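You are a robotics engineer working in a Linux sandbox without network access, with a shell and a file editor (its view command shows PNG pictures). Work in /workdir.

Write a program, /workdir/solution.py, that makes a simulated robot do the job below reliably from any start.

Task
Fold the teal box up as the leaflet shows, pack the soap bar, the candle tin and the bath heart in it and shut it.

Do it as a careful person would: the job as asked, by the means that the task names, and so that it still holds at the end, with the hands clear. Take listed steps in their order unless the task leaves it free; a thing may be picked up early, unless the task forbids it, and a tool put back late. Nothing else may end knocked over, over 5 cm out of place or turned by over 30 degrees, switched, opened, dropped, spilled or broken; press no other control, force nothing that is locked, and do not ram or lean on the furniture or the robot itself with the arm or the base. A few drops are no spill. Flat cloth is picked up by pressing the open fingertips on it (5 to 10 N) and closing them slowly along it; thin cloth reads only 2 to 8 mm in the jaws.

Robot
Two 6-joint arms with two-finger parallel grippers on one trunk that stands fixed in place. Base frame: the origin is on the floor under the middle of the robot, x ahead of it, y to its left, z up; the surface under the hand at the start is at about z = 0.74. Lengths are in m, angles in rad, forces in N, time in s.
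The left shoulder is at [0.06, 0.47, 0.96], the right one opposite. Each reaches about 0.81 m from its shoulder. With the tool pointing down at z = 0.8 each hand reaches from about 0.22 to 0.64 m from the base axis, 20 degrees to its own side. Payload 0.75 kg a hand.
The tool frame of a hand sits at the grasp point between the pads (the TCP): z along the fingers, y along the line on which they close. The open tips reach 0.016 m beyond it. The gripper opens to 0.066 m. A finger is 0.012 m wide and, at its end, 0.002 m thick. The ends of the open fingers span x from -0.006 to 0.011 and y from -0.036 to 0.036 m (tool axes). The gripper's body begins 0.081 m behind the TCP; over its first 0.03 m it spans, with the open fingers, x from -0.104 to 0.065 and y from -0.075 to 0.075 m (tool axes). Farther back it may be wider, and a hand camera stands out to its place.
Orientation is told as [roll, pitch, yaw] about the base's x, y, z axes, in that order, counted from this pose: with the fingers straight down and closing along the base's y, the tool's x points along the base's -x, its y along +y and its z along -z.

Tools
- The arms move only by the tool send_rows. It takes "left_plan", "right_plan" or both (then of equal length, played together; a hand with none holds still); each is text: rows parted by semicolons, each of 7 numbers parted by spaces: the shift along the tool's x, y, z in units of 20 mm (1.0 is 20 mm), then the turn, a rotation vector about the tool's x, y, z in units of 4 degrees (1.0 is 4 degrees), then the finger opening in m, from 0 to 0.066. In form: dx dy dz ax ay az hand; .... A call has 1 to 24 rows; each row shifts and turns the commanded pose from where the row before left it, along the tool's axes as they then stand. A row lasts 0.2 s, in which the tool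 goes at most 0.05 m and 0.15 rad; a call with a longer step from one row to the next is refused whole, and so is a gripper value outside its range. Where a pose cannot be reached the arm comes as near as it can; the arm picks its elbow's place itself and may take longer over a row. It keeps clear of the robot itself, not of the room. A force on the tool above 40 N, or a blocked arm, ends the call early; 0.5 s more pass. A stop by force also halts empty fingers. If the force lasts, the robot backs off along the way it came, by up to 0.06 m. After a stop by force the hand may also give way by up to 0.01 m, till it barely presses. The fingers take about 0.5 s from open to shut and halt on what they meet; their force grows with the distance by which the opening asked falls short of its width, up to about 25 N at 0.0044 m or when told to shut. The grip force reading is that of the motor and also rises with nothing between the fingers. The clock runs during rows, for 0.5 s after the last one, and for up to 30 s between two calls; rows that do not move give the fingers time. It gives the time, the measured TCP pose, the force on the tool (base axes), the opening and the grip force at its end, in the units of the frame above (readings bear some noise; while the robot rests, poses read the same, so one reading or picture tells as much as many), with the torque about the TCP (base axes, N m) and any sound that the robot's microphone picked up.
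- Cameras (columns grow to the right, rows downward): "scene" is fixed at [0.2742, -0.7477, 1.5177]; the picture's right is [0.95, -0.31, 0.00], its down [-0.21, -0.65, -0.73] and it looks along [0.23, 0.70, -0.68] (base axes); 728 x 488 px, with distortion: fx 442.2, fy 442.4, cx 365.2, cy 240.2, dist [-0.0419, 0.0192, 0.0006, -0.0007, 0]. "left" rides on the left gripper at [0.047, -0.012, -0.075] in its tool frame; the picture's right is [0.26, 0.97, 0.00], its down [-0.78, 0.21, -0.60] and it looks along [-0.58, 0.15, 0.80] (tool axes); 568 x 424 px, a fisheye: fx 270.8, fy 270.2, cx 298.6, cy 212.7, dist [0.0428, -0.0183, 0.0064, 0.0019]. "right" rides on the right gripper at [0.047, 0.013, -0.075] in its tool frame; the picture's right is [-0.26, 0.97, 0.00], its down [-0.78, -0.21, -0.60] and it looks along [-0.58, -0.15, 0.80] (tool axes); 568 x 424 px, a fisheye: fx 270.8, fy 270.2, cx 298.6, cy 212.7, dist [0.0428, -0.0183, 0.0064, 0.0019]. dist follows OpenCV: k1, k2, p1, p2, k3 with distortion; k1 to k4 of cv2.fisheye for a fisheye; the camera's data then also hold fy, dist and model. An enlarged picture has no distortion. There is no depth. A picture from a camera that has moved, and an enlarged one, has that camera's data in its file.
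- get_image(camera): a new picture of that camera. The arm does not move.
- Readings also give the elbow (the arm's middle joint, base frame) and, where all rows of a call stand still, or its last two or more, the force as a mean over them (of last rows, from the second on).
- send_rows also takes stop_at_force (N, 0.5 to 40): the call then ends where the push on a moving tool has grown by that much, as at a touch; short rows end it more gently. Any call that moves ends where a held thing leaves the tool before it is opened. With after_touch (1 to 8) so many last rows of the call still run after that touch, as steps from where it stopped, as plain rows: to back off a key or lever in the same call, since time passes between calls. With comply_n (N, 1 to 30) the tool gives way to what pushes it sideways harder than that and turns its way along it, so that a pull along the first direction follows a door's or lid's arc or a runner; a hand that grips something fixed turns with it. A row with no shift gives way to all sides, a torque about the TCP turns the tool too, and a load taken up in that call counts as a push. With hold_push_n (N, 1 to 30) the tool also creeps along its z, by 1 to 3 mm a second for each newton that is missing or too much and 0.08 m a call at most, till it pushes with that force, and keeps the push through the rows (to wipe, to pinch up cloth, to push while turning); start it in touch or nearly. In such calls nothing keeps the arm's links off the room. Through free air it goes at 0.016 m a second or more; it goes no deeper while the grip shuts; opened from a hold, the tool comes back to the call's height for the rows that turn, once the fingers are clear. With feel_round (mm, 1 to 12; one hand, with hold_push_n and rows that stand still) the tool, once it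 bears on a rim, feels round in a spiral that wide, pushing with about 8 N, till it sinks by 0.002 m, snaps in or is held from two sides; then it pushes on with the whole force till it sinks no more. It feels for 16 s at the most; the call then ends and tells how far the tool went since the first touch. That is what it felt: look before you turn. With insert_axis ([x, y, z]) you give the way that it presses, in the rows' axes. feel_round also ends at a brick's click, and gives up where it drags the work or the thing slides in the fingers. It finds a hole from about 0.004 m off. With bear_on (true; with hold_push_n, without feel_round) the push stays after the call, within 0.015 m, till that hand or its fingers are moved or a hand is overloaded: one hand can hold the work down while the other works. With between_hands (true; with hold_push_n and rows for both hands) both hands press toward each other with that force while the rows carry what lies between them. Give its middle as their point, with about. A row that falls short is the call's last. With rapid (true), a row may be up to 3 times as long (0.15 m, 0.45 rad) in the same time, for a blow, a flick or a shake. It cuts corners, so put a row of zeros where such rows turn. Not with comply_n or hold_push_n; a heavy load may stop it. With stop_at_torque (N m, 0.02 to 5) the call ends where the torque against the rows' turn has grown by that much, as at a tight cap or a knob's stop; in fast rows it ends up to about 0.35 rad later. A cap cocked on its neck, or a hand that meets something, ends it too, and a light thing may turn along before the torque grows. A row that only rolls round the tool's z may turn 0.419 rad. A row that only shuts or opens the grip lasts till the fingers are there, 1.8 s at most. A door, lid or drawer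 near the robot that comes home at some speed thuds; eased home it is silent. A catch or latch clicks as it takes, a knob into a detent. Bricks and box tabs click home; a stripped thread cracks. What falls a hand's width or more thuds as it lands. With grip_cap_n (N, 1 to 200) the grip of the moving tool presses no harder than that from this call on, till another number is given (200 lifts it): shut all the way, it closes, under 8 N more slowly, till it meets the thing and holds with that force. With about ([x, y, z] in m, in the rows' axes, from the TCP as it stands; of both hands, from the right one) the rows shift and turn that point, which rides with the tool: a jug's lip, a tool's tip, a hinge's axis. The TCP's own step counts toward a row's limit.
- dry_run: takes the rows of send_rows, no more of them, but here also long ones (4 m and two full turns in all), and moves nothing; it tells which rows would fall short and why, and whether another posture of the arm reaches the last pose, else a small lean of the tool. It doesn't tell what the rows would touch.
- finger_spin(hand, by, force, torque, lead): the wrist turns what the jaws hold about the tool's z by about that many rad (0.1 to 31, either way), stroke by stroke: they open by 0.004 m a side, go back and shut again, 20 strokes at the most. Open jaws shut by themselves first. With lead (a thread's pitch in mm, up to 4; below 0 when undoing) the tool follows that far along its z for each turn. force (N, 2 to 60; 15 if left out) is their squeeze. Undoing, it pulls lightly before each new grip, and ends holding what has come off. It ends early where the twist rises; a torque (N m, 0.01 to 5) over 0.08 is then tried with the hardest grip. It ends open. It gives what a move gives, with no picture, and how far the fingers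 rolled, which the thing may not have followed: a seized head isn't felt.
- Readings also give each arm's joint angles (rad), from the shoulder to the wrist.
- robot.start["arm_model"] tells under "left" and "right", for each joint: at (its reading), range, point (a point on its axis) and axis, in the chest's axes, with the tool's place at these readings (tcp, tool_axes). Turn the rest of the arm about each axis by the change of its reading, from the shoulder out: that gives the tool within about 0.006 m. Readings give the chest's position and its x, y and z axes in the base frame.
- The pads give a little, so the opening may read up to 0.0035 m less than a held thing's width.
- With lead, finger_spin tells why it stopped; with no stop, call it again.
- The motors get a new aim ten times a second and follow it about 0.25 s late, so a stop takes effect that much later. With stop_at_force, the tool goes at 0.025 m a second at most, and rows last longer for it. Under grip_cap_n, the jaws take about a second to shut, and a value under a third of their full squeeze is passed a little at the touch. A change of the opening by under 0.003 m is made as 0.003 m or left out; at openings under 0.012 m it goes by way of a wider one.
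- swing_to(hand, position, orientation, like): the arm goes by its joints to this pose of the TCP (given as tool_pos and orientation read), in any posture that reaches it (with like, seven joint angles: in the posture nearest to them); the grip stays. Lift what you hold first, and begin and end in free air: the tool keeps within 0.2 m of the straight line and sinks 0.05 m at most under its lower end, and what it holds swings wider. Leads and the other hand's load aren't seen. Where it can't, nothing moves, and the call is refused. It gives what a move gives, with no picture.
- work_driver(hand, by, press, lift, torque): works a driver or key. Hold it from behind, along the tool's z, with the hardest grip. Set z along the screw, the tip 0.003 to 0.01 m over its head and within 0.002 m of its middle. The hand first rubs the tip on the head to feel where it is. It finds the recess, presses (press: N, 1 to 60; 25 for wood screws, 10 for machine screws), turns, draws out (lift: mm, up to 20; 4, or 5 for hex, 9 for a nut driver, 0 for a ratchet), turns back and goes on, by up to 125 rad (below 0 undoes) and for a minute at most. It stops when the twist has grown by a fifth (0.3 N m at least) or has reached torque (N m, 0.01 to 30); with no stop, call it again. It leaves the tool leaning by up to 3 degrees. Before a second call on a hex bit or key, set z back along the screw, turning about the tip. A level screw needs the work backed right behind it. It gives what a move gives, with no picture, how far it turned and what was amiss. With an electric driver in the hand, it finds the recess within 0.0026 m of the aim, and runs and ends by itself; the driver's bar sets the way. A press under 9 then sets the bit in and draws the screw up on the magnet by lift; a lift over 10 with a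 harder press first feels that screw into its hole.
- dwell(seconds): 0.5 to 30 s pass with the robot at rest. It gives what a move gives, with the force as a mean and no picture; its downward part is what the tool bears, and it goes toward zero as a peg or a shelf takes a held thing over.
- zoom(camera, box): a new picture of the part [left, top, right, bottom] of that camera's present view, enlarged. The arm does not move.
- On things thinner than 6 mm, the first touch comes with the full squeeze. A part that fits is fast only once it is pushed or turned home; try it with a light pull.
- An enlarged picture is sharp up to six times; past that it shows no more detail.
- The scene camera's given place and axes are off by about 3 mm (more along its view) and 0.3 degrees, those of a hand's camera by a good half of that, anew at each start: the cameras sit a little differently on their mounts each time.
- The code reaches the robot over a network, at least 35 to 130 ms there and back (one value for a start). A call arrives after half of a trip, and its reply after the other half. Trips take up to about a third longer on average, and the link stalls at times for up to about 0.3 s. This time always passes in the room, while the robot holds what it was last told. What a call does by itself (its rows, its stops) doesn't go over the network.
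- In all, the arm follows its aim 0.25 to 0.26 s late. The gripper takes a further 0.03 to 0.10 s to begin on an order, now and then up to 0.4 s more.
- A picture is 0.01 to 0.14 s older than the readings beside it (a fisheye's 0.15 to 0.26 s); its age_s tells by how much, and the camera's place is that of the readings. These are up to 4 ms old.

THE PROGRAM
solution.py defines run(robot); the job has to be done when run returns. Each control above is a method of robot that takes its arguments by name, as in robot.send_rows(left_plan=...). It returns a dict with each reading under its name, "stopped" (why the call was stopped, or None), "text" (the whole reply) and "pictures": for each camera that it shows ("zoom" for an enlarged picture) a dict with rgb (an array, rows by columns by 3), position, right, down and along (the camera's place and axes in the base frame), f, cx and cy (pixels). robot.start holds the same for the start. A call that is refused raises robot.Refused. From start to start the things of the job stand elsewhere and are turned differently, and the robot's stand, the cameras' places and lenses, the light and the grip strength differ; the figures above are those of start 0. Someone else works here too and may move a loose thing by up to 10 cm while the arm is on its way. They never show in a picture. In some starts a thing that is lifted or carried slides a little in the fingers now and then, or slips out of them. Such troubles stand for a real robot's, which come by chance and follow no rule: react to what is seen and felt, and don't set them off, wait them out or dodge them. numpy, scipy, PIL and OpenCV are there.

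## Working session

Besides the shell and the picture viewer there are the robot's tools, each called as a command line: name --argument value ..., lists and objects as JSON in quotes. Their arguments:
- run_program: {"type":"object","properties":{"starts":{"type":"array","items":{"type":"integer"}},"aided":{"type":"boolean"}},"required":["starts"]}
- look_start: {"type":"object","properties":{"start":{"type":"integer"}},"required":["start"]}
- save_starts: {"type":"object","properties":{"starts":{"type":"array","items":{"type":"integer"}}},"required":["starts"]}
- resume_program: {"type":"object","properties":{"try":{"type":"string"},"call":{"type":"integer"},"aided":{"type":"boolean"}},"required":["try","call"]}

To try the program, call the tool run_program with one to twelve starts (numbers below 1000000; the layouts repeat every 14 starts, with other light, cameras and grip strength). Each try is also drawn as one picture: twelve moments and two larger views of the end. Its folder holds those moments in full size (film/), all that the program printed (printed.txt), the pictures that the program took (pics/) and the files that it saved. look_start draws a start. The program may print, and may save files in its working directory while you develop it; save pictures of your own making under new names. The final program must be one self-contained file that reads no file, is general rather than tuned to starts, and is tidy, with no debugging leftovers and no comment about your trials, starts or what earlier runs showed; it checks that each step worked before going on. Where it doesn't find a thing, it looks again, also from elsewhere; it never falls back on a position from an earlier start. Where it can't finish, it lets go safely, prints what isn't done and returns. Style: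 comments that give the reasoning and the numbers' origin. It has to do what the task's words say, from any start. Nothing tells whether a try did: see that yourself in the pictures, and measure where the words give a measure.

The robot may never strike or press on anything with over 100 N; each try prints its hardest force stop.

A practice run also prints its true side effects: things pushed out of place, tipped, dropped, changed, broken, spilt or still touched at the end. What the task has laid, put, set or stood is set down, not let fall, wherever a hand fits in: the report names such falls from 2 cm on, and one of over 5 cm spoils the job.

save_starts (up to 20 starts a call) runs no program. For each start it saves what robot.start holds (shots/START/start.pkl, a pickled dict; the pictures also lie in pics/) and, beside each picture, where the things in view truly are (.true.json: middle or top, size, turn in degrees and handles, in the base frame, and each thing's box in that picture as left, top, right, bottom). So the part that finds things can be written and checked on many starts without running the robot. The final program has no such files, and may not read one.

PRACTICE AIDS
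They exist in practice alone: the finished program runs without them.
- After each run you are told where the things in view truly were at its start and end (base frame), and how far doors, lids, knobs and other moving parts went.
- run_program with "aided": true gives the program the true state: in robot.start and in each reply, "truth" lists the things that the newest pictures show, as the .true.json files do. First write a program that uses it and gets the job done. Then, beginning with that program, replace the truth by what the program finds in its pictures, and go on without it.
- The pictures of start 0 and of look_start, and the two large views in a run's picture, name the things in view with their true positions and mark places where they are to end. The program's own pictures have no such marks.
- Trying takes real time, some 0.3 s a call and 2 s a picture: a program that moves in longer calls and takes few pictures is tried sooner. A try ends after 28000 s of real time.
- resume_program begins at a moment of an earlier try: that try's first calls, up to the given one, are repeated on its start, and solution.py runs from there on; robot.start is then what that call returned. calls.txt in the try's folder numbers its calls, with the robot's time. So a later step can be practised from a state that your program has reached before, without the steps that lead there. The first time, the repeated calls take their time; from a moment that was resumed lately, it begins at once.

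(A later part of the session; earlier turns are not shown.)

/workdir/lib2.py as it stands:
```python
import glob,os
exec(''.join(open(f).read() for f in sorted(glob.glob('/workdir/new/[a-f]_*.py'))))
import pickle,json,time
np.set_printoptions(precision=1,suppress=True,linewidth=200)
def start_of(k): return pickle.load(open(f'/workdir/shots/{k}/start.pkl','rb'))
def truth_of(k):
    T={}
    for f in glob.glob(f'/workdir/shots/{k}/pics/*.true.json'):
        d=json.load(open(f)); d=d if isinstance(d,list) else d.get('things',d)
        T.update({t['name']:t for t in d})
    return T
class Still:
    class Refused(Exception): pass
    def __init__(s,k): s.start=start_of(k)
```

```bash
cd /workdir && cat new/e_hands.py | head -330
```

```text
# ---------------------------------------------------------------- what the hands do

HOLD = 22                      # N on the box, enough to keep it still against a fold
GENTLE, FULL = 12, 200         # grip limits: for a single board or a gift, and none
FRONT = ('front', 'top', 'inner')


class Hands(Planner):
    """The single operations. Each says in `expected` what it should do to the creases, for the next look to check."""

    def __init__(self, rig):
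        super().__init__(rig)
        self.expected = {}
        self.alarms = 0
        self.pried = Counter()
        self.lid_hand = self.front_hand = None
        self.near = 1          # the sign of u on the robot's side of the box

    def picture(self, name):
        view = self.rig.picture(name)
        if self.leaflet:
            view.ignore(self.leaflet.outline())
        return view

    def travel(self, goals, held=0.):
        lack, legs = self.route(goals, held)
        if lack > 0.02:
            raise Trouble('there is no clear way for the hands')
        for leg in legs:
            paths = {}
            for hand in goals:
                now, end = self.arms[hand].goal(), leg[hand][-1]
                if sum(now.apart(end)) + abs(now.gap - end.gap) > 0.001:
                    paths[hand] = leg[hand]
            if paths:
                self.rig.move(paths, speed=0.22, spin=0.7, carrying=held > 0)

    def approach(self, goals):
        """Travel to just before a touch, and make sure there that nothing has been moved meanwhile."""
        self.travel(goals)
        view = self.picture(max(goals, key=lambda hand: goals[hand].gap))
        self.check_box(view)
        if self.note_gifts([view]):
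            raise Trouble('a gift has been moved')

    def check_box(self, view):
        # After two false alarms in a row, the look from above that followed each of them is trusted.
        if self.alarms < 2 and wrongness([view], self.box) > 0.03:
            self.alarms += 1
            raise Trouble('the box is not where it was')

    def let_up(self, *hands):
        """Straight up from where the hands truly are, so that a push does not turn into a drag."""
        self.rig.move({hand: self.arms[hand].tool().opened(self.arms[hand].goal().gap).above(0.08) for hand in hands},
                      speed=0.2, learn=False)

    # ------------------------------------------------------------ holding and sliding

    def holding(self, spot, R, force=HOLD, box=None):
        point = (box or self.box).at(*spot, 1.5) + UP * corner_drop(R)
        return tip_at(point, R).pushing(point, -UP * force)

    def holds(self, hand, spots):
        """Options for pressing shut fingers on one of some spots, the first being the best."""
        return [Option(dislike + 0.1 * k, [self.holding(spot, R)], (spot, R))
                for k, spot in enumerate(spots) for dislike, R in finger_ways(hand, self.box.at(*spot))]

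    def slide(self, goal):
        """A fingertip on the floor and one on the lid: rubber grips card better than card grips the table."""
        boxes = [self.box.placed(pose) for pose in np.linspace(self.box.pose, goal, 5)]
        hands = self.front_hand, self.lid_hand
        spots = ([('floor', u, v) for u in (0, -40, 40) for v in (-30, 20)],
                 [('lid', u, v) for u in (0, -40, 40) for v in (200, 260)] + [('back', -65 * self.near, 120)])
        options = [[Option(x.dislike, [self.holding(*x.choice, 0, box) for box in boxes[::4]], x.choice)
                    for x in self.holds(hand, places)] for hand, places in zip(hands, spots)]
        paths = {hand: [self.holding(*choice, 8, box) for box in boxes]
                 for hand, choice in zip(hands, self.best_pair(hands[0], *options, touch=PANELS, helper_touch=PANELS))}
        self.approach({hand: path[0].above(0.07) for hand, path in paths.items()})
        self.rig.move({hand: path[0].above(0.003) for hand, path in paths.items()})
        self.rig.move({hand: path[0] for hand, path in paths.items()})
        self.box = boxes[-1]
        # The table drags with about 2.5 N a hand, which would leave the soft arms a centimetre behind.
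        self.rig.move({hand: [pose.pushing(pose.p, 2.5 * unit(path[-1].p - path[0].p)) for pose in path[1:]]
                       for hand, path in paths.items()}, speed=0.05, rest=1)
        self.let_up(*hands)

    def shift_tray(self, goal):
        """Once the front wall is locked, it makes a handle."""
        hand, boxes = self.front_hand, [self.box.placed(pose) for pose in np.linspace(self.box.pose, goal, 3)]
        paths = [(abs(lean) / 60, [tip_at(box.at('floor', u, -88, 33), closing(box.axes('floor')[:, 1], lean, flip), 0.04)
                                   for box in boxes]) for u in (0, 45, -45) for lean in LEANS for flip in (1, -1)]
        path = self.best(hand, [Option(dislike, path, path) for dislike, path in paths], touch=PANELS)
        self.approach({hand: path[0].above(0.07)})
        self.rig.move({hand: path[0]})
        self.rig.move({hand: path[0].opened(0)}, rest=4, cap=GENTLE)
        self.move_packed(boxes[-1])
        self.rig.move({hand: [pose.opened(0) for pose in path]}, speed=0.05, rest=1, learn=False)
        self.rig.move({hand: path[-1]}, rest=2, learn=False)
        self.let_up(hand)

    # ------------------------------------------------------------ flat panels

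    def pry(self, hand, name, places, roll=36):
        """Lift the edge of a flat panel, under which no finger fits.

        One finger presses on the board just inside the crease, the other closes on the panel's cut edge; rolling the
        hand about the first finger then levers the panel up, and it stays at about 15 degrees.
        """
        depth = depth_of(name) + (depth_of('inner') - 0.003 if name == 'top' else 0)     # the tabs do not count
        span = min(depth + 0.011, 0.060)
        wide, tight = min(OPEN, span + 0.008), span - 0.008
        # The outer finger has to be lower by the board's thickness, or 3 degrees. The hand's true tilt is known to
        # about a degree, so further tries vary it.
        tilt = (3, 3, 2, 3.7)[self.pried[name] % 4]

        def pose(choice, angle, height, gap, inner=0, outer=0):
            along, lean, flip = choice
            crease, out, _ = self.box.crease(name, along)
            c, s = cos_sin(angle - tilt)
            inward = -out * c - UP * s
            R = closing(inward, lean, flip)
            point = np.r_[crease[:2], TABLE + 2 * HALF + height + corner_drop(R, -inward)] + out * (depth - span)
            return tip_at(point, R, gap, -inward).pushing(point, -UP * inner).pushing(point - inward * gap, -UP * outer)

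        options = [Option(abs(lean) / 20 + 0.1 * k, [pose((along, lean, flip), x, 0, wide) for x in (0, roll / 2, roll)],
                          (along, lean, flip)) for k, along in enumerate(places) for lean in LEANS for flip in (1, -1)]
        choice = self.best(hand, options, touch=(name, 'inner'), avoid=[self.arms[other(hand)].goal()])
        self.approach({hand: pose(choice, 0, 0.07, wide)})
        self.expected = {'top': 2, 'inner': 13} if name == 'top' else {name: 15}
        # Each short call lets the arm learn its sag, as the finger has to meet an edge only 3 mm high.
        for height in (0.006, 0.003, 0.002):
            self.rig.move({hand: pose(choice, 0, height, wide)})
        self.pried[name] += 1
        self.rig.move({hand: pose(choice, 0, 0, wide, 20, 3)}, speed=0.02)
        # The fingertip's very end grips poorly, so squeeze as hard as the friction under the other finger allows.
        self.rig.move({hand: pose(choice, 0, 0, span, 24, 3).opened(tight)}, rest=4, cap=18)
        width = self.arms[hand].width
        self.rig.move({hand: [pose(choice, x, 0, width - 0.002 * x / roll, 28).opened(tight)
                              for x in np.linspace(3, roll, 8)]}, spin=0.25, rest=2)
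        width = self.arms[hand].width
        self.rig.move({hand: [pose(choice, roll, 0, width, 8).opened(tight), pose(choice, roll, 0.002, width + 0.003, 3),
                              pose(choice, roll, 0.02, wide), pose(choice, roll, 0.07, wide)]}, speed=0.2, learn=False)

    def sweeping(self, name, choice, angles):
        """The pad of the outer finger behind a panel at each of these angles, the jaws open."""
        along, lean, flip = choice
        crease, out, up = self.box.crease(name, along)
        R, depth, path = closing(out, lean, flip, -up), depth_of(name), []
        for angle in angles:
            c, s = cos_sin(angle)
            radial, behind = out * c + up * s, out * s - up * c
            if angle < 90:      # the panel's edge rides on the pad
                edge = crease + radial * depth + behind * HALF
                point = edge - up * min(0.013 - 0.004 * angle / 90, edge[2] - TABLE - 0.002 - corner_drop(R))
            else:               # the fingertip rides on the panel
                point = crease + radial * (depth - 0.009) + behind * HALF - up * corner_drop(R) * c
            # Towards the end a side wall needs more force, as it carries its ears down on to the blank.
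            force = np.interp(angle, [110, 142, 158], [5, 11, 20]) if 'side' in name else 5
            path.append(tip_at(point, R, OPEN, -out).pushing(point, -behind * force))
        return path

    def sweep(self, name, places, spots, peak, rest):
        """Fold a pried panel over to `peak`, from where it springs back to about `rest`."""
        hand, helper, start = self.lid_hand, self.front_hand, self.box[name]
        crease, out, _ = self.box.crease(name)
        options = [Option(abs(lean) / 60 + 0.1 * k, self.sweeping(name, (along, lean, flip), [min(start, 20) - 10, 70, 110, peak]),
                          (along, lean, flip)) for k, along in enumerate(places) for lean in LEANS for flip in (1, -1)]
        choice, held = self.best_pair(hand, options, self.holds(helper, spots), self.box.folded({name: 90}), (name,))
        path, hold = self.sweeping(name, choice, np.r_[start:peak - 5:12, peak]), self.holding(*held)
        first = path[0].moved(out * 0.008)
        self.approach({hand: first.above(0.06), helper: hold.above(0.07)})
        self.expected = {name: rest}
        self.rig.move({hand: first, helper: hold.above(0.003)})
        self.rig.move({hand: first, helper: hold})
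        self.rig.move({hand: path}, speed=0.06, rest=2)
        if 'side' in name:
            self.expected.update({end + name[-1]: -40 for end in ('front ear', 'back ear')})
            # The ears resist, so go by the angle that the finger has truly reached.
            for more in range(3, 19, 3):
                offset = self.arms[hand].tip(-out) - crease
                if np.degrees(np.arctan2(offset[2], offset @ out)) > peak + 6 or np.linalg.norm(self.arms[hand].force) > 28:
                    break
                self.rig.move({hand: self.sweeping(name, choice, [peak + more])}, speed=0.03, rest=1)
            self.rig.wait(4)     # held for a while, a crease keeps about 8 degrees more
        back = [pose.slack() for pose in self.sweeping(name, choice, [peak - 15, 120, 100, 80])]
        self.rig.move({hand: back + [back[-1].moved(out * 0.012), back[-1].moved(out * 0.012 + UP * 0.04)]}, learn=False)
        self.let_up(helper)

    def fold_ear(self, name, peak):
        """Shut fingers circle the ear's crease, while the other hand pinches the side wall and presses it down."""
        hand = self.front_hand if 'front' in name else self.lid_hand
        helper, side, end = other(hand), 'side' + name[-1], -1 if 'front' in name else 1
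        crease, out, inward = self.box.folded({side: 90}).crease(name)
        start = self.box[name] - 35

        def arc(R, angles):
            path = []
            for angle in angles:
                c, s = cos_sin(angle)
                point = crease + UP * 0.02 + 0.042 * (out * c + inward * s)
                force = (inward * c - out * s) * 6 * np.clip(angle / 70, 0, 1)
                path.append(Pose(point - R[:, 0] * TIP_X, R).pushing(point, force))
            return path

        def brace(along, lean, flip):
            point, across, _ = self.box.crease(side, along)
            R = closing(across, lean, flip)
            point = point + UP * (HALF + corner_drop(R))
            return tip_at(point, R).pushing(point, -UP * HOLD)

        options = [Option(dislike, arc(R, np.linspace(start, peak, 5)), R)
                   for dislike, R in finger_ways(hand, crease, (0, 10, 20, 30))]
        braces = [(abs(lean) / 80 + 0.15 * k, brace(-end * along, lean, flip))
                  for k, along in enumerate((10, 30, 50)) for lean in LEANS for flip in (1, -1)]
        R, hold = self.best_pair(hand, options, [Option(dislike, [x.opened(0.034)], x) for dislike, x in braces],
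                                 None, (name, side), (side,))
        path, astride = arc(R, np.linspace(start, peak, 14)), hold.opened(0.034).above(0.004)
        self.approach({hand: path[0].above(0.04), helper: astride.above(0.07)})
        self.expected = {name: 92}
        self.rig.move({hand: path[0], helper: astride})
        self.rig.move({helper: hold.above(0.003)}, rest=2, cap=15)
        self.rig.move({helper: hold})
        self.rig.move({hand: path}, speed=0.07, rest=4)
        back = [pose.slack() for pose in arc(R, (peak - 24, 95, 60))]
        self.rig.move({hand: back + [back[-1].above(0.05)]}, speed=0.12, learn=False)
        self.rig.move({helper: astride}, learn=False, cap=FULL)
        self.let_up(helper)

    # ------------------------------------------------------------ the double front wall

    def ploughing(self, choice, steps, slope=35):
        """The outer finger, sloped like a wedge, at (mm out from the front crease, mm high, push)."""
        along, _, flip = choice
        crease, out, _ = self.box.crease('front', along)
        c, s = cos_sin(slope)
        inward = -out * c + UP * s
        R = closing(inward, 0, flip)
        points = [(crease + out * far / 1000 + UP * (high / 1000 - HALF + corner_drop(R, inward)), push)
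                  for far, high, push in steps]
        return [tip_at(point, R, OPEN, inward).pushing(point, -out * push) for point, push in points]

    def rolling(self, choice, angles):
        """The inner finger turns the inner wall over by these angles, while the outer one backs the front wall."""
        along, lean, flip = choice
        crease, out, _ = self.box.crease('front', along)
        path = []
        for angle in angles:
            turned = max(angle, 20)
            (c, s), (c2, s2) = cos_sin(turned), cos_sin(turned / 2)
            # Of two creases only 7 mm apart the weaker would take the whole fold. Pushed close by them, the first
            # has much the longer lever, and folds until it meets the ears; then the second follows.
            lever = np.interp(angle, [30, 120, 150, 180], [0.010, 0.018, 0.034, 0.044])
            point = (crease + UP * depth_of('front') + depth_of('top') * (UP * c2 - out * s2)
                     + lever * (UP * c - out * s) + HALF * (out * c + UP * s))
            # The raised wall has sprung back by half, so the finger starts well outside.
            point += (out * 0.08 - UP * 0.014) * (turned - angle) / 20
            c, s = cos_sin(np.interp(angle, [60, 90, 120, 150], [52, 35, 15, 0]))
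            inward = -out * c + UP * s
            gap = 0.036 if angle <= 60 else ((crease - point) @ out + HALF) / c
            pose = tip_at(point, closing(inward, lean * np.clip((angle - 75) / 75, 0, 1), flip), gap, -inward)
            push = np.interp(angle, [20, 60, 90, 120, 150, 180], [0, 6, 13, 13, 8, 6])
            path.append(pose.opened(gap - np.interp(angle, [100, 150], [0, 0.003]))
                        .pushing(point, -UP * push - out * 5 * (angle > 0)))
        return path

    @staticmethod
    def across(ridge, R, force=0):
        """Leaning fingers laid over the top of a wall."""
        return tip_at(ridge + unit(R[:, 2] * [1, 1, 0]) * 0.011, R).pushing(ridge, -UP * force)

    def roll_front(self):
        """Raise the front wall, roll its inner half over the ears and press the tabs into their slots."""
        hand, helper = self.front_hand, self.lid_hand
        out, along = self.box.crease('front')[1], 45 * self.near
        done, chain = self.box.folded(dict.fromkeys(FRONT, 90)), FRONT + ('front earL', 'front earR')
        plough = [(119, 1, 0), (101, 1, 2), (97, 12, 3), (89, 24, 4), (45, 27, 6), (20, 36, 8), (1.5, 42, 9)]

        def whole(choice):
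            return self.ploughing(choice, plough[::2]) + self.rolling(choice, [0, 60, 120, 180])

        options = [Option(self.cost(hand, Option(abs(lean) / 100, whole((along, lean, flip)), None), done, chain),
                          self.rolling((along, lean, flip), [180]), (along, lean, flip))
                   for lean in range(-30, 31, 5) for flip in (1, -1)]
        ways = [(abs(aside) / 100 + (58 - lean) / 50, self.box.at('floor', -u * self.near, -88, 55),
                 pointing(compass(out) + aside, lean)) for u in (45, 65) for aside in range(-30, 31, 15) for lean in (50, 58)]
        choice, presser = self.best_pair(hand, options, [Option(x[0], [self.across(*x[1:])], x[1:]) for x in ways],
                                         done, chain, chain + ('sideL', 'sideR'))
        spots = [('floor', along, v) for v in (40, 55, 20)]
        hold = self.holding(*self.best(helper, self.holds(helper, spots), done, avoid=whole(choice)))
        parts = [self.rolling(choice, angles) for angles in ((0, 20, 40, 60), (75, 90), (105, 120), (135, 150))]
        flat = self.box['front'] < 25
        if self.box['top'] + self.box['inner'] > 70:
            # A roll that has not locked hangs half open over the ears: raise it from behind, and go on from there.
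            parts[:2] = [self.ploughing(choice, [(75, 25, 0), (25, 30, 4), (1.5, 38, 6)], 52)]
        first = self.ploughing(choice, plough)[0] if flat else parts[0][0]
        self.approach({hand: first.above(0.06), helper: hold.above(0.07)})
        self.expected = {'front': 90, 'top': 85, 'inner': 95}
        self.rig.move({hand: first, helper: hold.above(0.003)})
        self.rig.move({hand: first, helper: hold})
        if flat:
            self.rig.move({hand: self.ploughing(choice, plough)}, speed=0.08, rest=3)
            back = self.ploughing(choice, [(25, 40, 0), (60, 50, 0), (100, 75, 0), (140, 75, 0)])
            self.rig.move({hand: back + [parts[0][0].moved(out * 0.01 + UP * 0.03), parts[0][0]]}, learn=False, rest=2)
        self.rig.clicks = 0
        for part in parts:
            self.rig.move({hand: part}, speed=0.05, rest=2, cap=FULL)
        self.seat_tabs(self.rolling(choice, [180])[0].slack(), *presser)

    def seat_tabs(self, pose, ridge, R):
        """Pinch the two walls together, low down, so that the tabs slide over the floor and click into their slots."""
        hand, helper = self.front_hand, self.lid_hand
        crease, out, _ = self.box.crease('front')

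        def pinch(gap, pull, inward=0.):
            self.rig.move({hand: pose.moved(-out * inward).opened(gap).pushing(pose.p, -UP * pull)}, rest=5, learn=False)

        pinch(0.028, 4, inward=0.009)
        for _ in range(3):
            pinch(0, 0)
            if self.arms[hand].width < 0.01:     # three boards are 9 mm thick
                break
            pinch(self.arms[hand].width + 0.004, -4)
        self.let_up(helper)
        if not self.rig.clicks:
            # The squeeze carries the tabs just past their slots: press on the wall's top, and work them to and fro.
            self.box = self.box.folded(self.expected)
            ridge = ridge + out * ((self.arms[hand].tip() - crease) @ out + 0.0033)
            over = self.across(ridge, R)
            self.travel({helper: over.moved(UP * 0.025 - out * 0.05)})
            self.rig.move({helper: [over.moved(UP * 0.012 - out * 0.02), over.above(0.008)]})
```

```bash
cd /workdir && cat new/e_hands.py | tail -n +331
```

```text
            for force, gap in itertools.product((14, 24), (0.0125, 0, 0.0125)):
                if not self.rig.clicks:
                    self.rig.move({helper: self.across(ridge, R, force)}, rest=2)
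                    pinch(gap, 0)
            self.let_up(helper)
        # Wide open, as a wall that springs back would wedge itself between the fingers.
        self.rig.move({hand: pose.moved(out * 0.012 + UP * 0.004).opened(OPEN)}, rest=3, cap=FULL, learn=False)
        self.let_up(hand)

    # ------------------------------------------------------------ back wall and lid

    def lift_lid(self):
        """Pinch the flap and swing the lid up once, so that it stays high enough for a finger to get under it."""
        hand, helper = self.lid_hand, self.front_hand

        def swing(choice, totals, gap):
            # The back wall's crease takes two thirds of the swing.
            boxes = [self.box.folded(back=0.65 * total, lid=0.35 * total) for total in totals]
            return [tip_at(box.at('flap', 0, 337), closing(box.axes('flap')[:, 2], *choice, -box.axes('flap')[:, 1]), gap)
                    for box in boxes]

        start, peak = self.box['back'] + self.box['lid'], 60
        options = [Option(abs(lean) / 60, swing((lean, flip), (start, peak / 2, peak), 0.03), (lean, flip))
                   for lean in LEANS for flip in (1, -1)]
        choice, held = self.best_pair(hand, options, self.holds(helper, [('floor', 0, v) for v in (20, 0, -20)]),
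                                      None, ('flap',))
        first, hold = swing(choice, [start], 0.03)[0], self.holding(*held)
        self.approach({hand: first.moved(-first.R[:, 2] * 0.05), helper: hold.above(0.08)})
        self.expected = {'back': 12, 'lid': 0}
        self.rig.move({hand: first, helper: hold.above(0.003)})
        self.rig.move({hand: first, helper: hold})
        self.rig.move({hand: first.opened(0)}, rest=5, cap=GENTLE)
        self.rig.move({hand: swing(choice, np.linspace(start + 5, peak, 8), 0)}, rest=4, learn=False)
        self.rig.move({hand: swing(choice, np.linspace(peak - 8, 20, 5), 0)}, learn=False)
        last = swing(choice, [20], 0.04)[0]
        self.rig.move({hand: last}, rest=3, cap=FULL, learn=False)
        self.rig.move({hand: last.moved(-last.R[:, 2] * 0.05)}, learn=False)
        self.let_up(helper)

    def behind_lid(self, choice, totals, force=2):
        """A fingertip on the lid's outside; pushed there, the back wall rises first and then the lid tips over."""
        path = []
        for total in totals:
            back = np.interp(total, [0, 55, 110], [0, 36, 90])
            box = self.box.folded(back=back, lid=total - back)
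            normal, R = box.axes('lid')[:, 2], pointing(choice[0], np.interp(total, [110, 180], [58, 40]), choice[1])
            # Under a low lid the hand fits only at its end; later the finger slides in, to make room for the other.
            point = box.at('lid', 0, np.interp(total, [112, 145], [298, 215]), -1.5)
            point -= normal * 0.0052 * abs(normal @ R[:, 0])
            path.append(tip_at(point, R).pushing(point, normal * force))
        return path

    def push_lid(self, peak, rolls):
        """Push back wall and lid up to a sum of `peak` degrees, with the other hand clamping the front wall."""
        hand, helper = self.lid_hand, self.front_hand
        ahead, start = self.box.crease('front')[1], self.box['back'] + self.box['lid']
        ways = [(aside, (compass(ahead) + aside, roll)) for aside in range(-30, 31, 15) for roll in rolls]
        choice = self.best(hand, [Option(abs(aside) / 100, self.behind_lid(way, [start - 5, 60, 110, peak]), way)
                                  for aside, way in ways], Box(self.box.pose))
        ridge = self.box.at('floor', 0, -88, 54)
        clamps = [(abs(aside) / 100 + (58 - lean) / 50, self.across(ridge, pointing(compass(-ahead) + aside, lean, roll), 18))
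                  for aside in range(-30, 31, 15) for lean in (50, 58) for roll in (0, 45, -45, 90, -90)]
        clamp = self.best(helper, [Option(dislike, [pose], pose) for dislike, pose in clamps],
                          self.box.folded(back=90, lid=62), FRONT)
        first = self.behind_lid(choice, [start - 5], 0)[0]
        away = first.moved(-ahead * 0.06)
        self.approach({hand: away.above(0.06 if start < 30 else 0), helper: clamp.above(0.06)})
        self.expected = {'back': 36, 'lid': 7}
        self.rig.move({hand: away, helper: clamp.above(0.006)})
        self.rig.move({helper: clamp}, rest=1)
        self.rig.move({hand: [first] + self.behind_lid(choice, np.linspace(start, peak, 12))})
        return choice, clamp

    def raise_back(self):
        choice, _ = self.push_lid(112, (0, 90, -90))
        self.rig.wait(4)
        back = self.behind_lid(choice, np.linspace(105, 45, 7), 0)
        self.rig.move({self.lid_hand: back + [back[-1].moved(self.box.axes('floor')[:, 1] * 0.05)]}, learn=False)
        self.let_up(self.front_hand)

    def astride(self, flip, lid, flap, depth, gap=0.052):
        """One fingertip on the lid, the other on the flap, `depth` mm from its crease."""
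        box = self.box.folded(back=90, lid=lid, flap=flap)
        on_flap, along_lid = box.at('flap', 0, 315.6 + depth, -1.5), -box.axes('lid')[:, 1]
        to_lid = box.at('lid', 0, 315.6, -1.5) - on_flap
        to_lid -= along_lid * (to_lid @ along_lid)
        line = unit(to_lid + along_lid * np.sqrt(gap ** 2 - to_lid @ to_lid))
        return tip_at(on_flap, closing(line, 0, flip), gap, line).pushing(on_flap, box.axes('flap')[:, 2] * 3 * (flap > 80))

    def shut(self):
        """Bring the lid down and tuck the flap in, which then holds it by springing against the front wall.

        The flap clears that wall only when bent past 100 degrees. Pushing it so would open the back wall, so the lid
        hand backs that while the other takes the lid's front corner between its jaws.
        """
        hand, helper = self.lid_hand, self.front_hand
        ahead, flap = self.box.crease('front')[1], self.box['flap']
        steps = [(62, flap - 25, 33, 0.062), (68, flap - 10, 33, 0.056), (70, flap, 33), (70, max(85, flap), 33),
                 (71, 106, 32), (75, 106, 28), (80, 104, 22)]
        choice, clamp = self.push_lid(150, (90, -90))
        self.box = self.box.folded(back=90, lid=58)
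        self.expected = {'back': 88, 'lid': 91, 'flap': 89}
        self.rig.move({helper: [clamp.above(0.012), clamp.moved(UP * 0.04 + ahead * 0.07)]}, learn=False)
        flip = self.best(helper, [Option(0, [self.astride(flip, *step) for step in steps], flip) for flip in (1, -1)],
                         touch=PANELS)
        path = [self.astride(flip, *step) for step in steps]
        self.travel({helper: path[0].above(0.035)})
        self.rig.move({helper: path[0]}, speed=0.05)
        R = pointing(choice[0], 50, choice[1])
        point = self.box.at('back', 0, 130, -1.5) - ahead * 0.0052 * abs(ahead @ R[:, 0])
        backstop = tip_at(point, R).pushing(point, ahead * 2)
        self.rig.move({hand: [self.arms[hand].goal().moved(UP * 0.015 - ahead * 0.02),
                              backstop.moved(UP * 0.045 - ahead * 0.03), backstop.moved(-ahead * 0.015)]}, learn=False)
        self.rig.move({hand: backstop}, speed=0.04, rest=1)
        for part in (path[1:3], path[3:5], path[5:6], path[6:]):
            self.rig.move({helper: part}, speed=0.04, rest=3)
        # With one fingertip on the front wall's top, the other cannot press the lid in deeper than level.
        R, wall = closing(-ahead, 0, np.sign(path[0].R[:, 1] @ -ahead)), self.box.at('floor', 0, -87, 53)
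        for height, force in ((0.005, 4), (0, 15)):
            level = tip_at(wall + UP * height, R, 0.052, -ahead).pushing(wall - ahead * 0.052, -UP * force)
            self.rig.move({helper: level}, speed=0.04, rest=3)
        self.rig.wait(4)
        self.box = self.box.folded(self.expected)
        self.let_up(helper)
        self.rig.move({hand: backstop.moved(-ahead * 0.03)}, learn=False)

    # ------------------------------------------------------------ the gifts

    def plan_carry(self, name, found, place, line, hands=HANDS):
        """Cost, hand and poses to take a gift and to put it at a place, there closing along `line` if one is given."""
        gift, plans = GIFTS[name], []

        def grip(point, along, lean, flip, gap):
            R = closing(along, lean, flip)
            return tip_at(point + UP * (0.004 + corner_drop(R)), R, gap)

        hands = [hand for hand in hands if found.point[1] * SIGN[hand] > -0.1] or hands
        for hand, taken, lean, flip in itertools.product(hands, found.lines, range(-24, 25, 8), (1, -1)):
            for laid in [taken] if line is None else [line, -line]:
                take, put = grip(found.point, taken, lean, flip, OPEN), grip(place, laid, lean, flip, gift.width + 0.008)
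                # Once over the gift, the hand had better not turn round.
                dislike = abs(lean) / 60 + 0.3 * take.apart(self.arms[hand].goal())[1] * self.hovers(hand, found.point)
                plans.append((self.cost(hand, Option(dislike, [take, put], None), touch=(name,),
                                        avoid=[self.arms[other(hand)].goal()]), hand, take, put))
        return min(plans, key=lambda plan: plan[0])

    def hovers(self, hand, point):
        return np.linalg.norm(self.arms[hand].goal().p - point) < 0.17

    def is_free(self, name, spot, room):
        """Whether a gift can stand at a spot with so much room to the other gifts, the box and the table's edge."""
        room += GIFTS[name].radius
        return min(self.from_gifts(spot, (name,)), self.box.distance(spot), self.on_table(spot),
                   self.from_leaflet(spot), spot[0] - STAND[0]) > room

    def sight(self, hand, name, pose):
        """Look at a gift from over a pose. Gives the view, and whether the gift lay where it was believed to."""
        self.travel({hand: pose.opened(OPEN).above(TABLE + 0.11 - pose.p[2])})
        view, believed = self.picture(hand), self.gifts.pop(name).point
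        seen = find_gift(view, name, believed)
        if seen is None:
            raise Trouble(f'the {name} is not where it was')
        self.gifts[name] = seen
        return view, np.linalg.norm(seen.point - believed) < 0.015

    def better_spot(self, name, place, line, cost):
        """A spot close by to which a gift can be slid, and from which it is much easier to carry; or None."""
        found, half = self.gifts[name], GIFTS[name].width / 2
        for far in (0.04, 0.07, 0.1):
            ways = [found.point + far * np.r_[cos_sin(angle), 0] for angle in range(0, 360, 30)]
            plans = [(self.plan_carry(name, found._replace(point=spot), place, line)[0], spot) for spot in ways
                     if self.is_free(name, spot, half - GIFTS[name].radius)
                     and self.from_gifts((spot + found.point) / 2, (name,)) > half]
            lowest, spot = min(plans, key=lambda plan: plan[0], default=(cost, None))
            if lowest < min(cost - 1, 1 + 20 * far):
                return spot
        return None

    def drag(self, name, spot):
        """Slide a gift with a fingertip on its top; shut fingers reach further than jaws that have to be square to it."""
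        hand = 'left' if self.gifts[name].point[1] > 0 else 'right'

        def path(R):
            tops = np.linspace(self.gifts[name].point, spot, 4) + UP * (GIFTS[name].height + corner_drop(R))
            return [tip_at(top, R).pushing(top, -UP * 5) for top in tops]

        R = self.best(hand, [Option(dislike, path(R)[::3], R) for dislike, R in finger_ways(hand, spot)], touch=(name,))
        if self.sight(hand, name, path(R)[0])[1]:
            self.rig.move({hand: path(R)[0].above(0.03)}, rest=2)
            self.rig.move({hand: path(R)[0].above(0.003)})
            self.rig.move({hand: path(R)[:1] + path(R)}, speed=0.04, rest=1)
            self.let_up(hand)
            self.gifts[name] = self.gifts[name]._replace(point=spot)

    def grips(self, hand, name):
        return self.arms[hand].width > 0.7 * GIFTS[name].width and self.arms[hand].squeeze > 3

    def carry(self, name, place, line=None):
        cost, hand, take, put = self.plan_carry(name, self.gifts[name], place, line)
        spot = self.better_spot(name, place, line, cost) if cost > 1.8 else None
        if spot is not None:
            return self.drag(name, spot)
        arm = self.arms[hand]
        for _ in range(4):
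            view, still = self.sight(hand, name, take)
            if line is not None:
                self.check_box(view)
            cost, _, take, put = self.plan_carry(name, self.gifts[name], place, line, [hand])
            if still:
                break
        self.travel({hand: take.above(0.07)})
        self.rig.move({hand: take.above(0.033)})
        # Only a little way at first, so that a finger that lands on the gift does not press hard.
        for height, allowed in ((GIFTS[name].height - 0.013, 0.005), (0, 0.008)):
            self.rig.move({hand: take.above(height)}, speed=0.06, learn=False)
            if arm.tool().p[2] > take.p[2] + height + allowed:
                raise Trouble(f'a finger came down on the {name}')
        self.rig.move({hand: take.opened(0)}, rest=6, cap=GENTLE, learn=False)
        if not self.grips(hand, name):
            raise Trouble(f'the jaws missed the {name}')
        del self.gifts[name]
        try:
            self.set_down(hand, name, put, line is not None)
        except Trouble:
            if self.grips(hand, name):
                self.set_down(hand, name, take, False)
            raise
        # The picture has the last word, as a gift may have slid in the fingers.
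        self.gifts[name] = find_gift(self.picture(hand), name, place) or Find(place, [put.R[:, 1]], 1.)

    def set_down(self, hand, name, put, check_box):
        """Bring the held gift to a pose, just over the height of the walls, lower it until it stands and let go."""
        def check():
            if not self.grips(hand, name):
                raise Trouble(f'the {name} slipped out of the fingers')

        arm, put = self.arms[hand], put.opened(0)
        self.rig.move({hand: arm.goal().above(max(0, put.p[2] + 0.075 - arm.goal().p[2]))}, learn=False, carrying=True)
        check()
        self.travel({hand: put.above(0.075)}, GIFTS[name].radius)
        check()
        if check_box:
            view, reach = self.picture(hand), GIFTS[name].radius + 0.008
            for height in (0, GIFTS[name].height):
                view.ignore(arm.tip() + [np.r_[np.multiply(cos_sin(x), reach), height] for x in range(0, 360, 20)])
            self.check_box(view)
        self.rig.move({hand: put.above(0.01)}, carrying=True)
        self.rig.move({hand: put.above(0.001)}, speed=0.03, rest=1, learn=False, carrying=True)
        check()
        self.rig.move({hand: put.opened(arm.width + 0.008)}, rest=2, cap=FULL, learn=False)
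        self.let_up(hand)
```

```bash
cd /workdir && cat view2.py && cat dev2.py && grep -n "def wrongness" -A32 new/c_vision.py
```

```text
"""view2.py cols width files... : sheet of saved views with the believed box drawn in (o = overlay of errors)"""
from lib2 import *
import sys,types
_m=types.ModuleType('solmod'); sys.modules['solmod']=_m
for c in (Pose,Box,Chain,Row,Arm,Rig,Find,Leaflet,Job,View,Sighting): setattr(_m,c.__name__,c)
def load(f):
    d=pickle.load(open(f,'rb')); d['pic']['rgb']=cv2.imdecode(d['pic']['rgb'],1); v=View(d['name'],d['pic']); v.lens=d['lens']
    if d['lens'] is not None: v.known*=1-cv2.dilate(v.fingers(d.get('width',OPEN))&(v.light<0.4),disc(3))
    v.camera=Pose(*d['camera']); v.d=d; v.box=Box(*d['box'])
    if d['leaflet']: v.ignore(d['leaflet'].outline())
    return v
def overlay(v,box,plain=False):
    im=(255*(v.d['pic']['rgb'][...,::-1]/255.)**0.75).astype(np.uint8).copy()
    if plain: return im
    s=silhouette(v,box); im[s^cv2.erode(s.astype(np.uint8),disc(1)).astype(bool)]=(0,255,255)
    im[(thick(s!=(v.teal>0.5),2)*v.known)>0]=(255,0,255); return im
if __name__=='__main__':
    c=int(sys.argv[1]); w=int(sys.argv[2]); plain='plain' in sys.argv; run=sorted(glob.glob('runs/*%s*'%([a[4:] for a in sys.argv if a.startswith('run=')]+[''])[0]))[-1]
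    fs=sum([sorted(glob.glob('%s/v%04d_*.pkl'%(run,int(g)))) for g in sys.argv[3:] if g.isdigit()],[]); h=int(w*424/568)
    W=np.zeros((h*((len(fs)+c-1)//c),w*c,3),np.uint8)
    for i,f in enumerate(fs):
        v=load(f); im=cv2.resize(overlay(v,v.box,plain),(w,h),interpolation=cv2.INTER_AREA)
        cv2.putText(im,f.split('/')[-1][:-4],(3,16),0,0.55,(0,0,255),2); W[i//c*h:i//c*h+h,i%c*w:i%c*w+w]=im
    cv2.imwrite('pics/s.png',W)


# ======== development hooks (not part of the final program)
import base64, sys, os, pickle, types, time, traceback, zlib
np.set_printoptions(precision=1, suppress=True, linewidth=220)
NAMES={'teal box':'floor','teal box lid':'lid','teal box inner wall':'inner','teal box back wall':'back','teal box front wall':'front','teal box wall top':'top','teal box right side':'sideR','teal box left side':'sideL','teal box right lid wing':'wingR','teal box left lid wing':'wingL','teal box right front ear':'front earR','teal box left front ear':'front earL','teal box right back ear':'back earR','teal box left back ear':'back earL','teal box lid flap':'flap'}
_mod=types.ModuleType('solmod'); sys.modules['solmod']=_mod
for _c in (Pose,Box,Chain,Row,Arm,Rig,Find,Leaflet,Job,View,Sighting): _c.__module__='solmod'; setattr(_mod,_c.__name__,_c)
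class D: n=0; t=0.; truth={}; job=None; saving=True; oracle=False; sense={}
def log(*a,f='log.txt'):
    s=' '.join(str(x) for x in a)+'\n'
    open(f,'a').write(s)
    if f=='log.txt': open('moves.txt','a').write('== '+s)
def short(n): return n.replace('front ear','fe').replace('back ear','be').replace('side','s').replace('wing','w')
def who(k=2):
    fr=sys._getframe(k); return '%s:%d'%(fr.f_code.co_name,fr.f_lineno)
def print(*a): log('PRINT #%d'%D.n,*a); __builtins__['print'](*a) if isinstance(__builtins__,dict) else __builtins__.print(*a)
def wrap_method(cls,name):
    def deco(f):
        old=getattr(cls,name); setattr(cls,name,lambda *a,**k: f(old,*a,**k)); return f
    return deco
@wrap_method(Rig,'call')
def _(old,self,tool,**k):
    class Spy:
        Refused=self.robot.Refused
        def __getattr__(s,name):
            def f(**kk):
                D.n+=1; r=getattr(rb,name)(**kk); D.t=r.get('time',D.t); D.reply=r
                D.truth.update({t['name']:dict(t,n=D.n) for t in r.get('truth') or [] if 'pictures' in r and r['pictures']})
                D.now={NAMES[t['name']]:t['now'] for t in r.get('truth') or [] if 'now' in t and t['name'] in NAMES}
                for line in r['text'].split('\n'):
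                    if line.startswith('heard'): log('   #%d'%D.n,line[:110],f='moves.txt' if 'click' in line else 'log.txt')
                if r.get('stopped'): log('   #%d stop:'%D.n,r['stopped'][:130],f='moves.txt')
                return r
            return f
    rb=self.robot; self.robot=Spy()
    try: return old(self,tool,**k)
    finally: self.robot=rb
@wrap_method(Rig,'move')
def _(old,self,paths,*a,**k):
    w=who(3)
    try: old(self,paths,*a,**k)
    finally:
        s=''
        for h in paths:
            arm=self.arms[h]; b=D.job.box; tip=arm.tip()
            s+=' | %s uvz %s err %s F %s w %.1f sq %.0f'%(h[0],np.r_[b.local(tip),(tip[2]-TABLE)*1000].round().astype(int),((arm.tool().p-arm.goal().p)*1000).round().astype(int),arm.force.round().astype(int),arm.width*1000,arm.squeeze)
        log('#%d %s'%(D.n,w)+s,*['%s %.0f'%(short(n),D.now[n]) for n in D.job.expected if n in D.now],f='moves.txt')
@wrap_method(Rig,'picture')
def _(old,self,name):
    v=old(self,name); v.n=D.n
    if D.saving:
        p=D.reply['pictures'][name]
        pickle.dump(dict(pic=dict(p,rgb=cv2.imencode('.png',p['rgb'])[1]),name=name,camera=tuple(v.camera[:2]),q=getattr(v,'q',None),lens=getattr(v,'lens',None),truth=D.reply.get('truth'),box=(D.job.box.pose,D.job.box.angles),leaflet=D.job.leaflet,width=self.arms[name].width if name!='scene' else 0,by=who(4)),open('v%04d_%s.pkl'%(D.n,name[0]),'wb'))
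    return v
def tight(job,hand,path,*a,**k):
    m=job.margins(hand,path,*a,**k); return ' '.join('%s=%.2f'%(n.replace(' ','_'),x) for n,x in m.items() if x<0.35),min(m.values())
@wrap_method(Planner,'best')
def _(old,self,hand,options,*a,**k):
    c=old(self,hand,options,*a,**k); o=[x for x in options if x.choice is c][0]; s,m=tight(self,hand,o.path,*a,**k)
    if s: log('   plan',who(3),hand[0],s,f='log.txt' if m<0.1 else 'moves.txt')
    return c
@wrap_method(Planner,'best_pair')
def _(old,self,hand,options,helpers,box=None,touch=(),helper_touch=()):
    a,b=old(self,hand,options,helpers,box,touch,helper_touch); A=[x for x in options if x.choice is a][0]; B=[x for x in helpers if x.choice is b][0]
    for h,o,t,av in ((hand,A,touch,B.path),(other(hand),B,helper_touch,None)):
        s,m=tight(self,h,o.path,box,t,av)
        if s: log('   plan',who(3),h[0],s,f='log.txt' if m<0.1 else 'moves.txt')
    return a,b
@wrap_method(Hands,'plan_carry')
def _(old,self,name,*a):
    r=old(self,name,*a); s,m=tight(self,r[1],r[2:],touch=(name,),avoid=[self.arms[other(r[1])].goal()])
    if s and who(3).startswith('carry'): log('   plan',who(3),r[1][0],s,f='log.txt' if m<0.1 else 'moves.txt')
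    return r
@wrap_method(Planner,'route')
def _(old,self,goals,held=0.):
    lack,legs=old(self,goals,held)
    if lack>0.002 or len(legs)>1: log('   route',who(4),'lack %.1f legs %d'%(lack*1000,len(legs)),f='log.txt' if lack>0.004 else 'moves.txt')
    return lack,legs
@wrap_method(Hands,'drag')
def _(old,self,name,spot): log('   drag',name,self.gifts[name].point[:2]*1000,spot[:2]*1000); old(self,name,spot)
_wrongness=wrongness
def wrongness(views,box):
    w=0. if D.oracle else _wrongness(views,box); c=who()
    if not c.startswith('badness'): log('   #%d wrongness %.3f'%(D.n,w),who(3),f='log.txt' if w>0.02 else 'moves.txt')
    return w
@wrap_method(Job,'track')
def _(old,self,*a):
    box,w=old(self,*a); D.wrong=w
    if w>0.025: log('   #%d track wrong %.3f'%(D.n,w))
    return box,w
def truth_of_box(box,T):
    N={NAMES[n]:t for n,t in T.items() if n in NAMES}; B=box.folded({n:t['now'] for n,t in N.items() if 'now' in t})
    names=[n for n in N if not n.startswith('wing')]
    if len(names)<3: return None,N
    mid=lambda n:(PANELS[n].outline.min(0)+PANELS[n].outline.max(0))*500
    A=np.array([B.local(B.at(n,*mid(n)[:2]))/1000 for n in names]); Bt=np.array([N[n]['centre'][:2] for n in names])
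    a,b=A-A.mean(0),Bt-Bt.mean(0); yaw=np.arctan2((a[:,0]*b[:,1]-a[:,1]*b[:,0]).sum(),(a*b).sum())
    return B.placed(np.r_[Bt.mean(0)-turn(UP*yaw)[:2,:2]@A.mean(0),yaw]),N
def gifts_line(job,T):
    return ' '.join('%s(%.0f,%.0f)%s'%(n.split()[0],*f.point[:2]*1000,'e%.0f'%(1000*np.linalg.norm(f.point[:2]-T[n]['centre'][:2])) if n in T else '') for n,f in job.gifts.items())
@wrap_method(Job,'look')
def _(old,self):
    ex=dict(self.expected); before=self.box; n0=D.n; D.wrong=0; old(self)
    T={k:t for k,t in D.truth.items() if t['n']>n0}; B,N=truth_of_box(self.box,T); b=self.box
    s='  look #%d %.0fs (%.0f,%.0f,%.1f) w%.3f'%(D.n,D.t,*b.pose[:2]*1000,np.degrees(b.pose[2]),D.wrong)
    if B: s+=' e(%.0f,%.0f,%.1f)'%(*(b.pose-B.pose)[:2]*1000,np.degrees(wrap(b.pose[2]-B.pose[2])))
    for n in PANELS:
        if n in ex or abs(b[n]-before[n])>6 or (B and abs(b[n]-B[n])>7 and not (self.locked and n in LOCKED)): s+=' %s %.0f'%(short(n),b[n])+('/%.0f'%B[n] if B and n in N else '')
    key={n:f.point for n,f in self.gifts.items()}
    if key.keys()!=D.sense.keys() or any(np.linalg.norm(key[n]-D.sense[n])>0.012 for n in key) or any(n in T and np.linalg.norm(key[n][:2]-T[n]['centre'][:2])>0.012 for n in key): s+=' '+gifts_line(self,T); D.sense=key
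    log(s)
@wrap_method(Job,'attempt')
def _(old,self,action,*a):
    if D.saving and self.lid_hand:
        rb=self.rig.robot; self.rig.robot=None; t=self.table; self.table=(t/CELL).clip(0,255).astype(np.uint8)
        open('cp%04d.pkl'%D.n,'wb').write(zlib.compress(pickle.dumps((self,D.n)))); self.rig.robot=rb; self.table=t
    log('#%d'%D.n,self.steps()[len(self.finished)].name if self.lid_hand else '',action.__name__ if action.__name__!='<lambda>' else '',*[x if isinstance(x,str) else x*[1000,1000,57.3] for x in a if isinstance(x,(str,np.ndarray))])
    c=time.process_time(); old(self,action,*a)
    log('   cpu %.1f'%(time.process_time()-c),f='moves.txt')
    if STOP and STOP in self.finished+[self.steps()[len(self.finished)].name]*bool(self.steps()[len(self.finished)].done()): raise SystemExit
@wrap_method(Job,'calibrate')
def _(old,self,views):
    old(self,views)
    if D.oracle: return
    for h,a in self.arms.items(): log('  ',h,'off',np.degrees(a.offset),'mount',a.mount[:3]*1000,np.degrees(a.mount[3:]),f='moves.txt')
    log('   leaflet',self.leaflet and '%.0f,%.0f,%.0f'%(*self.leaflet.foot[:2]*1000,compass(self.leaflet.axes[:,0])-90))
_adjust=adjust
def adjust(rig,s):
    b,m=_adjust(rig,s); log('   adjust',len(s),[x.support for x in s],m,f='moves.txt'); return b,m
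@wrap_method(Job,'__init__')
def _(old,self,rig): old(self,rig); D.job=self
_run=run
def run(robot):
    D.now={}
    try:
        if STATE:
            job,D.n=pickle.loads(zlib.decompress(base64.b64decode(STATE))); job.rig.robot=robot; job.table=job.table.astype(np.float32)*CELL; D.job=job
            if 'patch' in globals(): patch(job)
            try: job.carry_on(); print('done')
            except Stuck as e: print('stuck',e)
        else: _run(robot)
    except SystemExit: log('stopped on purpose')
    except Exception: log(traceback.format_exc())
    log('end #%d %.0f s'%(D.n,D.t),dict((k,v) for k,v in D.job.count.items() if v>2))
140:def wrongness(views, box):
141-    """The share of the box's visible area in which model and pictures disagree over more than about 5 mm."""
142-    wrong = area = 0
143-    for view in views:
144-        drawn, seen = silhouette(view, box), view.teal > 0.5
145-        radius = np.clip(round(0.0025 * view.focal[0] / box.distance(view.camera.p)), 2, 8)
146-        wrong += (thick(drawn != seen, radius) * view.known).sum()
147-        area += ((drawn | seen) * view.known).sum()
148-    return wrong / (area + 6000)
149-
150-
151-class Comparison:
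152-    """Compares drawings of the box with the views round its believed place, `coarse` pixels to a cell."""
153-
154-    def __init__(self, views, box, coarse):
155-        self.coarse, self.parts = coarse, []
156-        for view in views:
157-            pixels = view.project(box.corners())
158-            corner = np.maximum(pixels.min(0) - 16 * coarse, 0).astype(int)
159-            size = (np.minimum(pixels.max(0) + 16 * coarse, view.teal.shape[::-1]) - corner).astype(int) // 4 * 4
160-            if size.min() >= 16:
161-                window = np.s_[corner[1]:corner[1] + size[1], corner[0]:corner[0] + size[0]]
162-                self.parts.append((view, corner, size, *(self.cells(x[window], size) for x in (view.teal, view.known))))
163-
164-    def cells(self, image, size):
165-        return cv2.resize(image, tuple(size // self.coarse), interpolation=cv2.INTER_AREA).astype(np.float32)
166-
167-    def errors(self, box):
168-        errors = [np.zeros(1)]
169-        for view, corner, size, teal, known in self.parts:
170-            drawn = self.cells(draw_box(view, box, corner, size, 2 / self.coarse), size) / 255
171-            errors.append(cv2.GaussianBlur((drawn - teal) * known, (0, 0), 1.2).ravel())
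172-        return np.concatenate(errors) * self.coarse
```

```bash
cd /workdir && python3 view2.py 1 568 run=053_start11 99 && cp pics/s.png pics/a.png && python3 view2.py 2 568 run=053_start2 419 439 && cp pics/s.png pics/b.png && python3 -c "
import cv2,numpy as np
a=cv2.imread('pics/a.png');b=cv2.imread('pics/b.png')
cv2.imwrite('pics/s.png',np.hstack([a,b]))"
```

```text
(no output)
```

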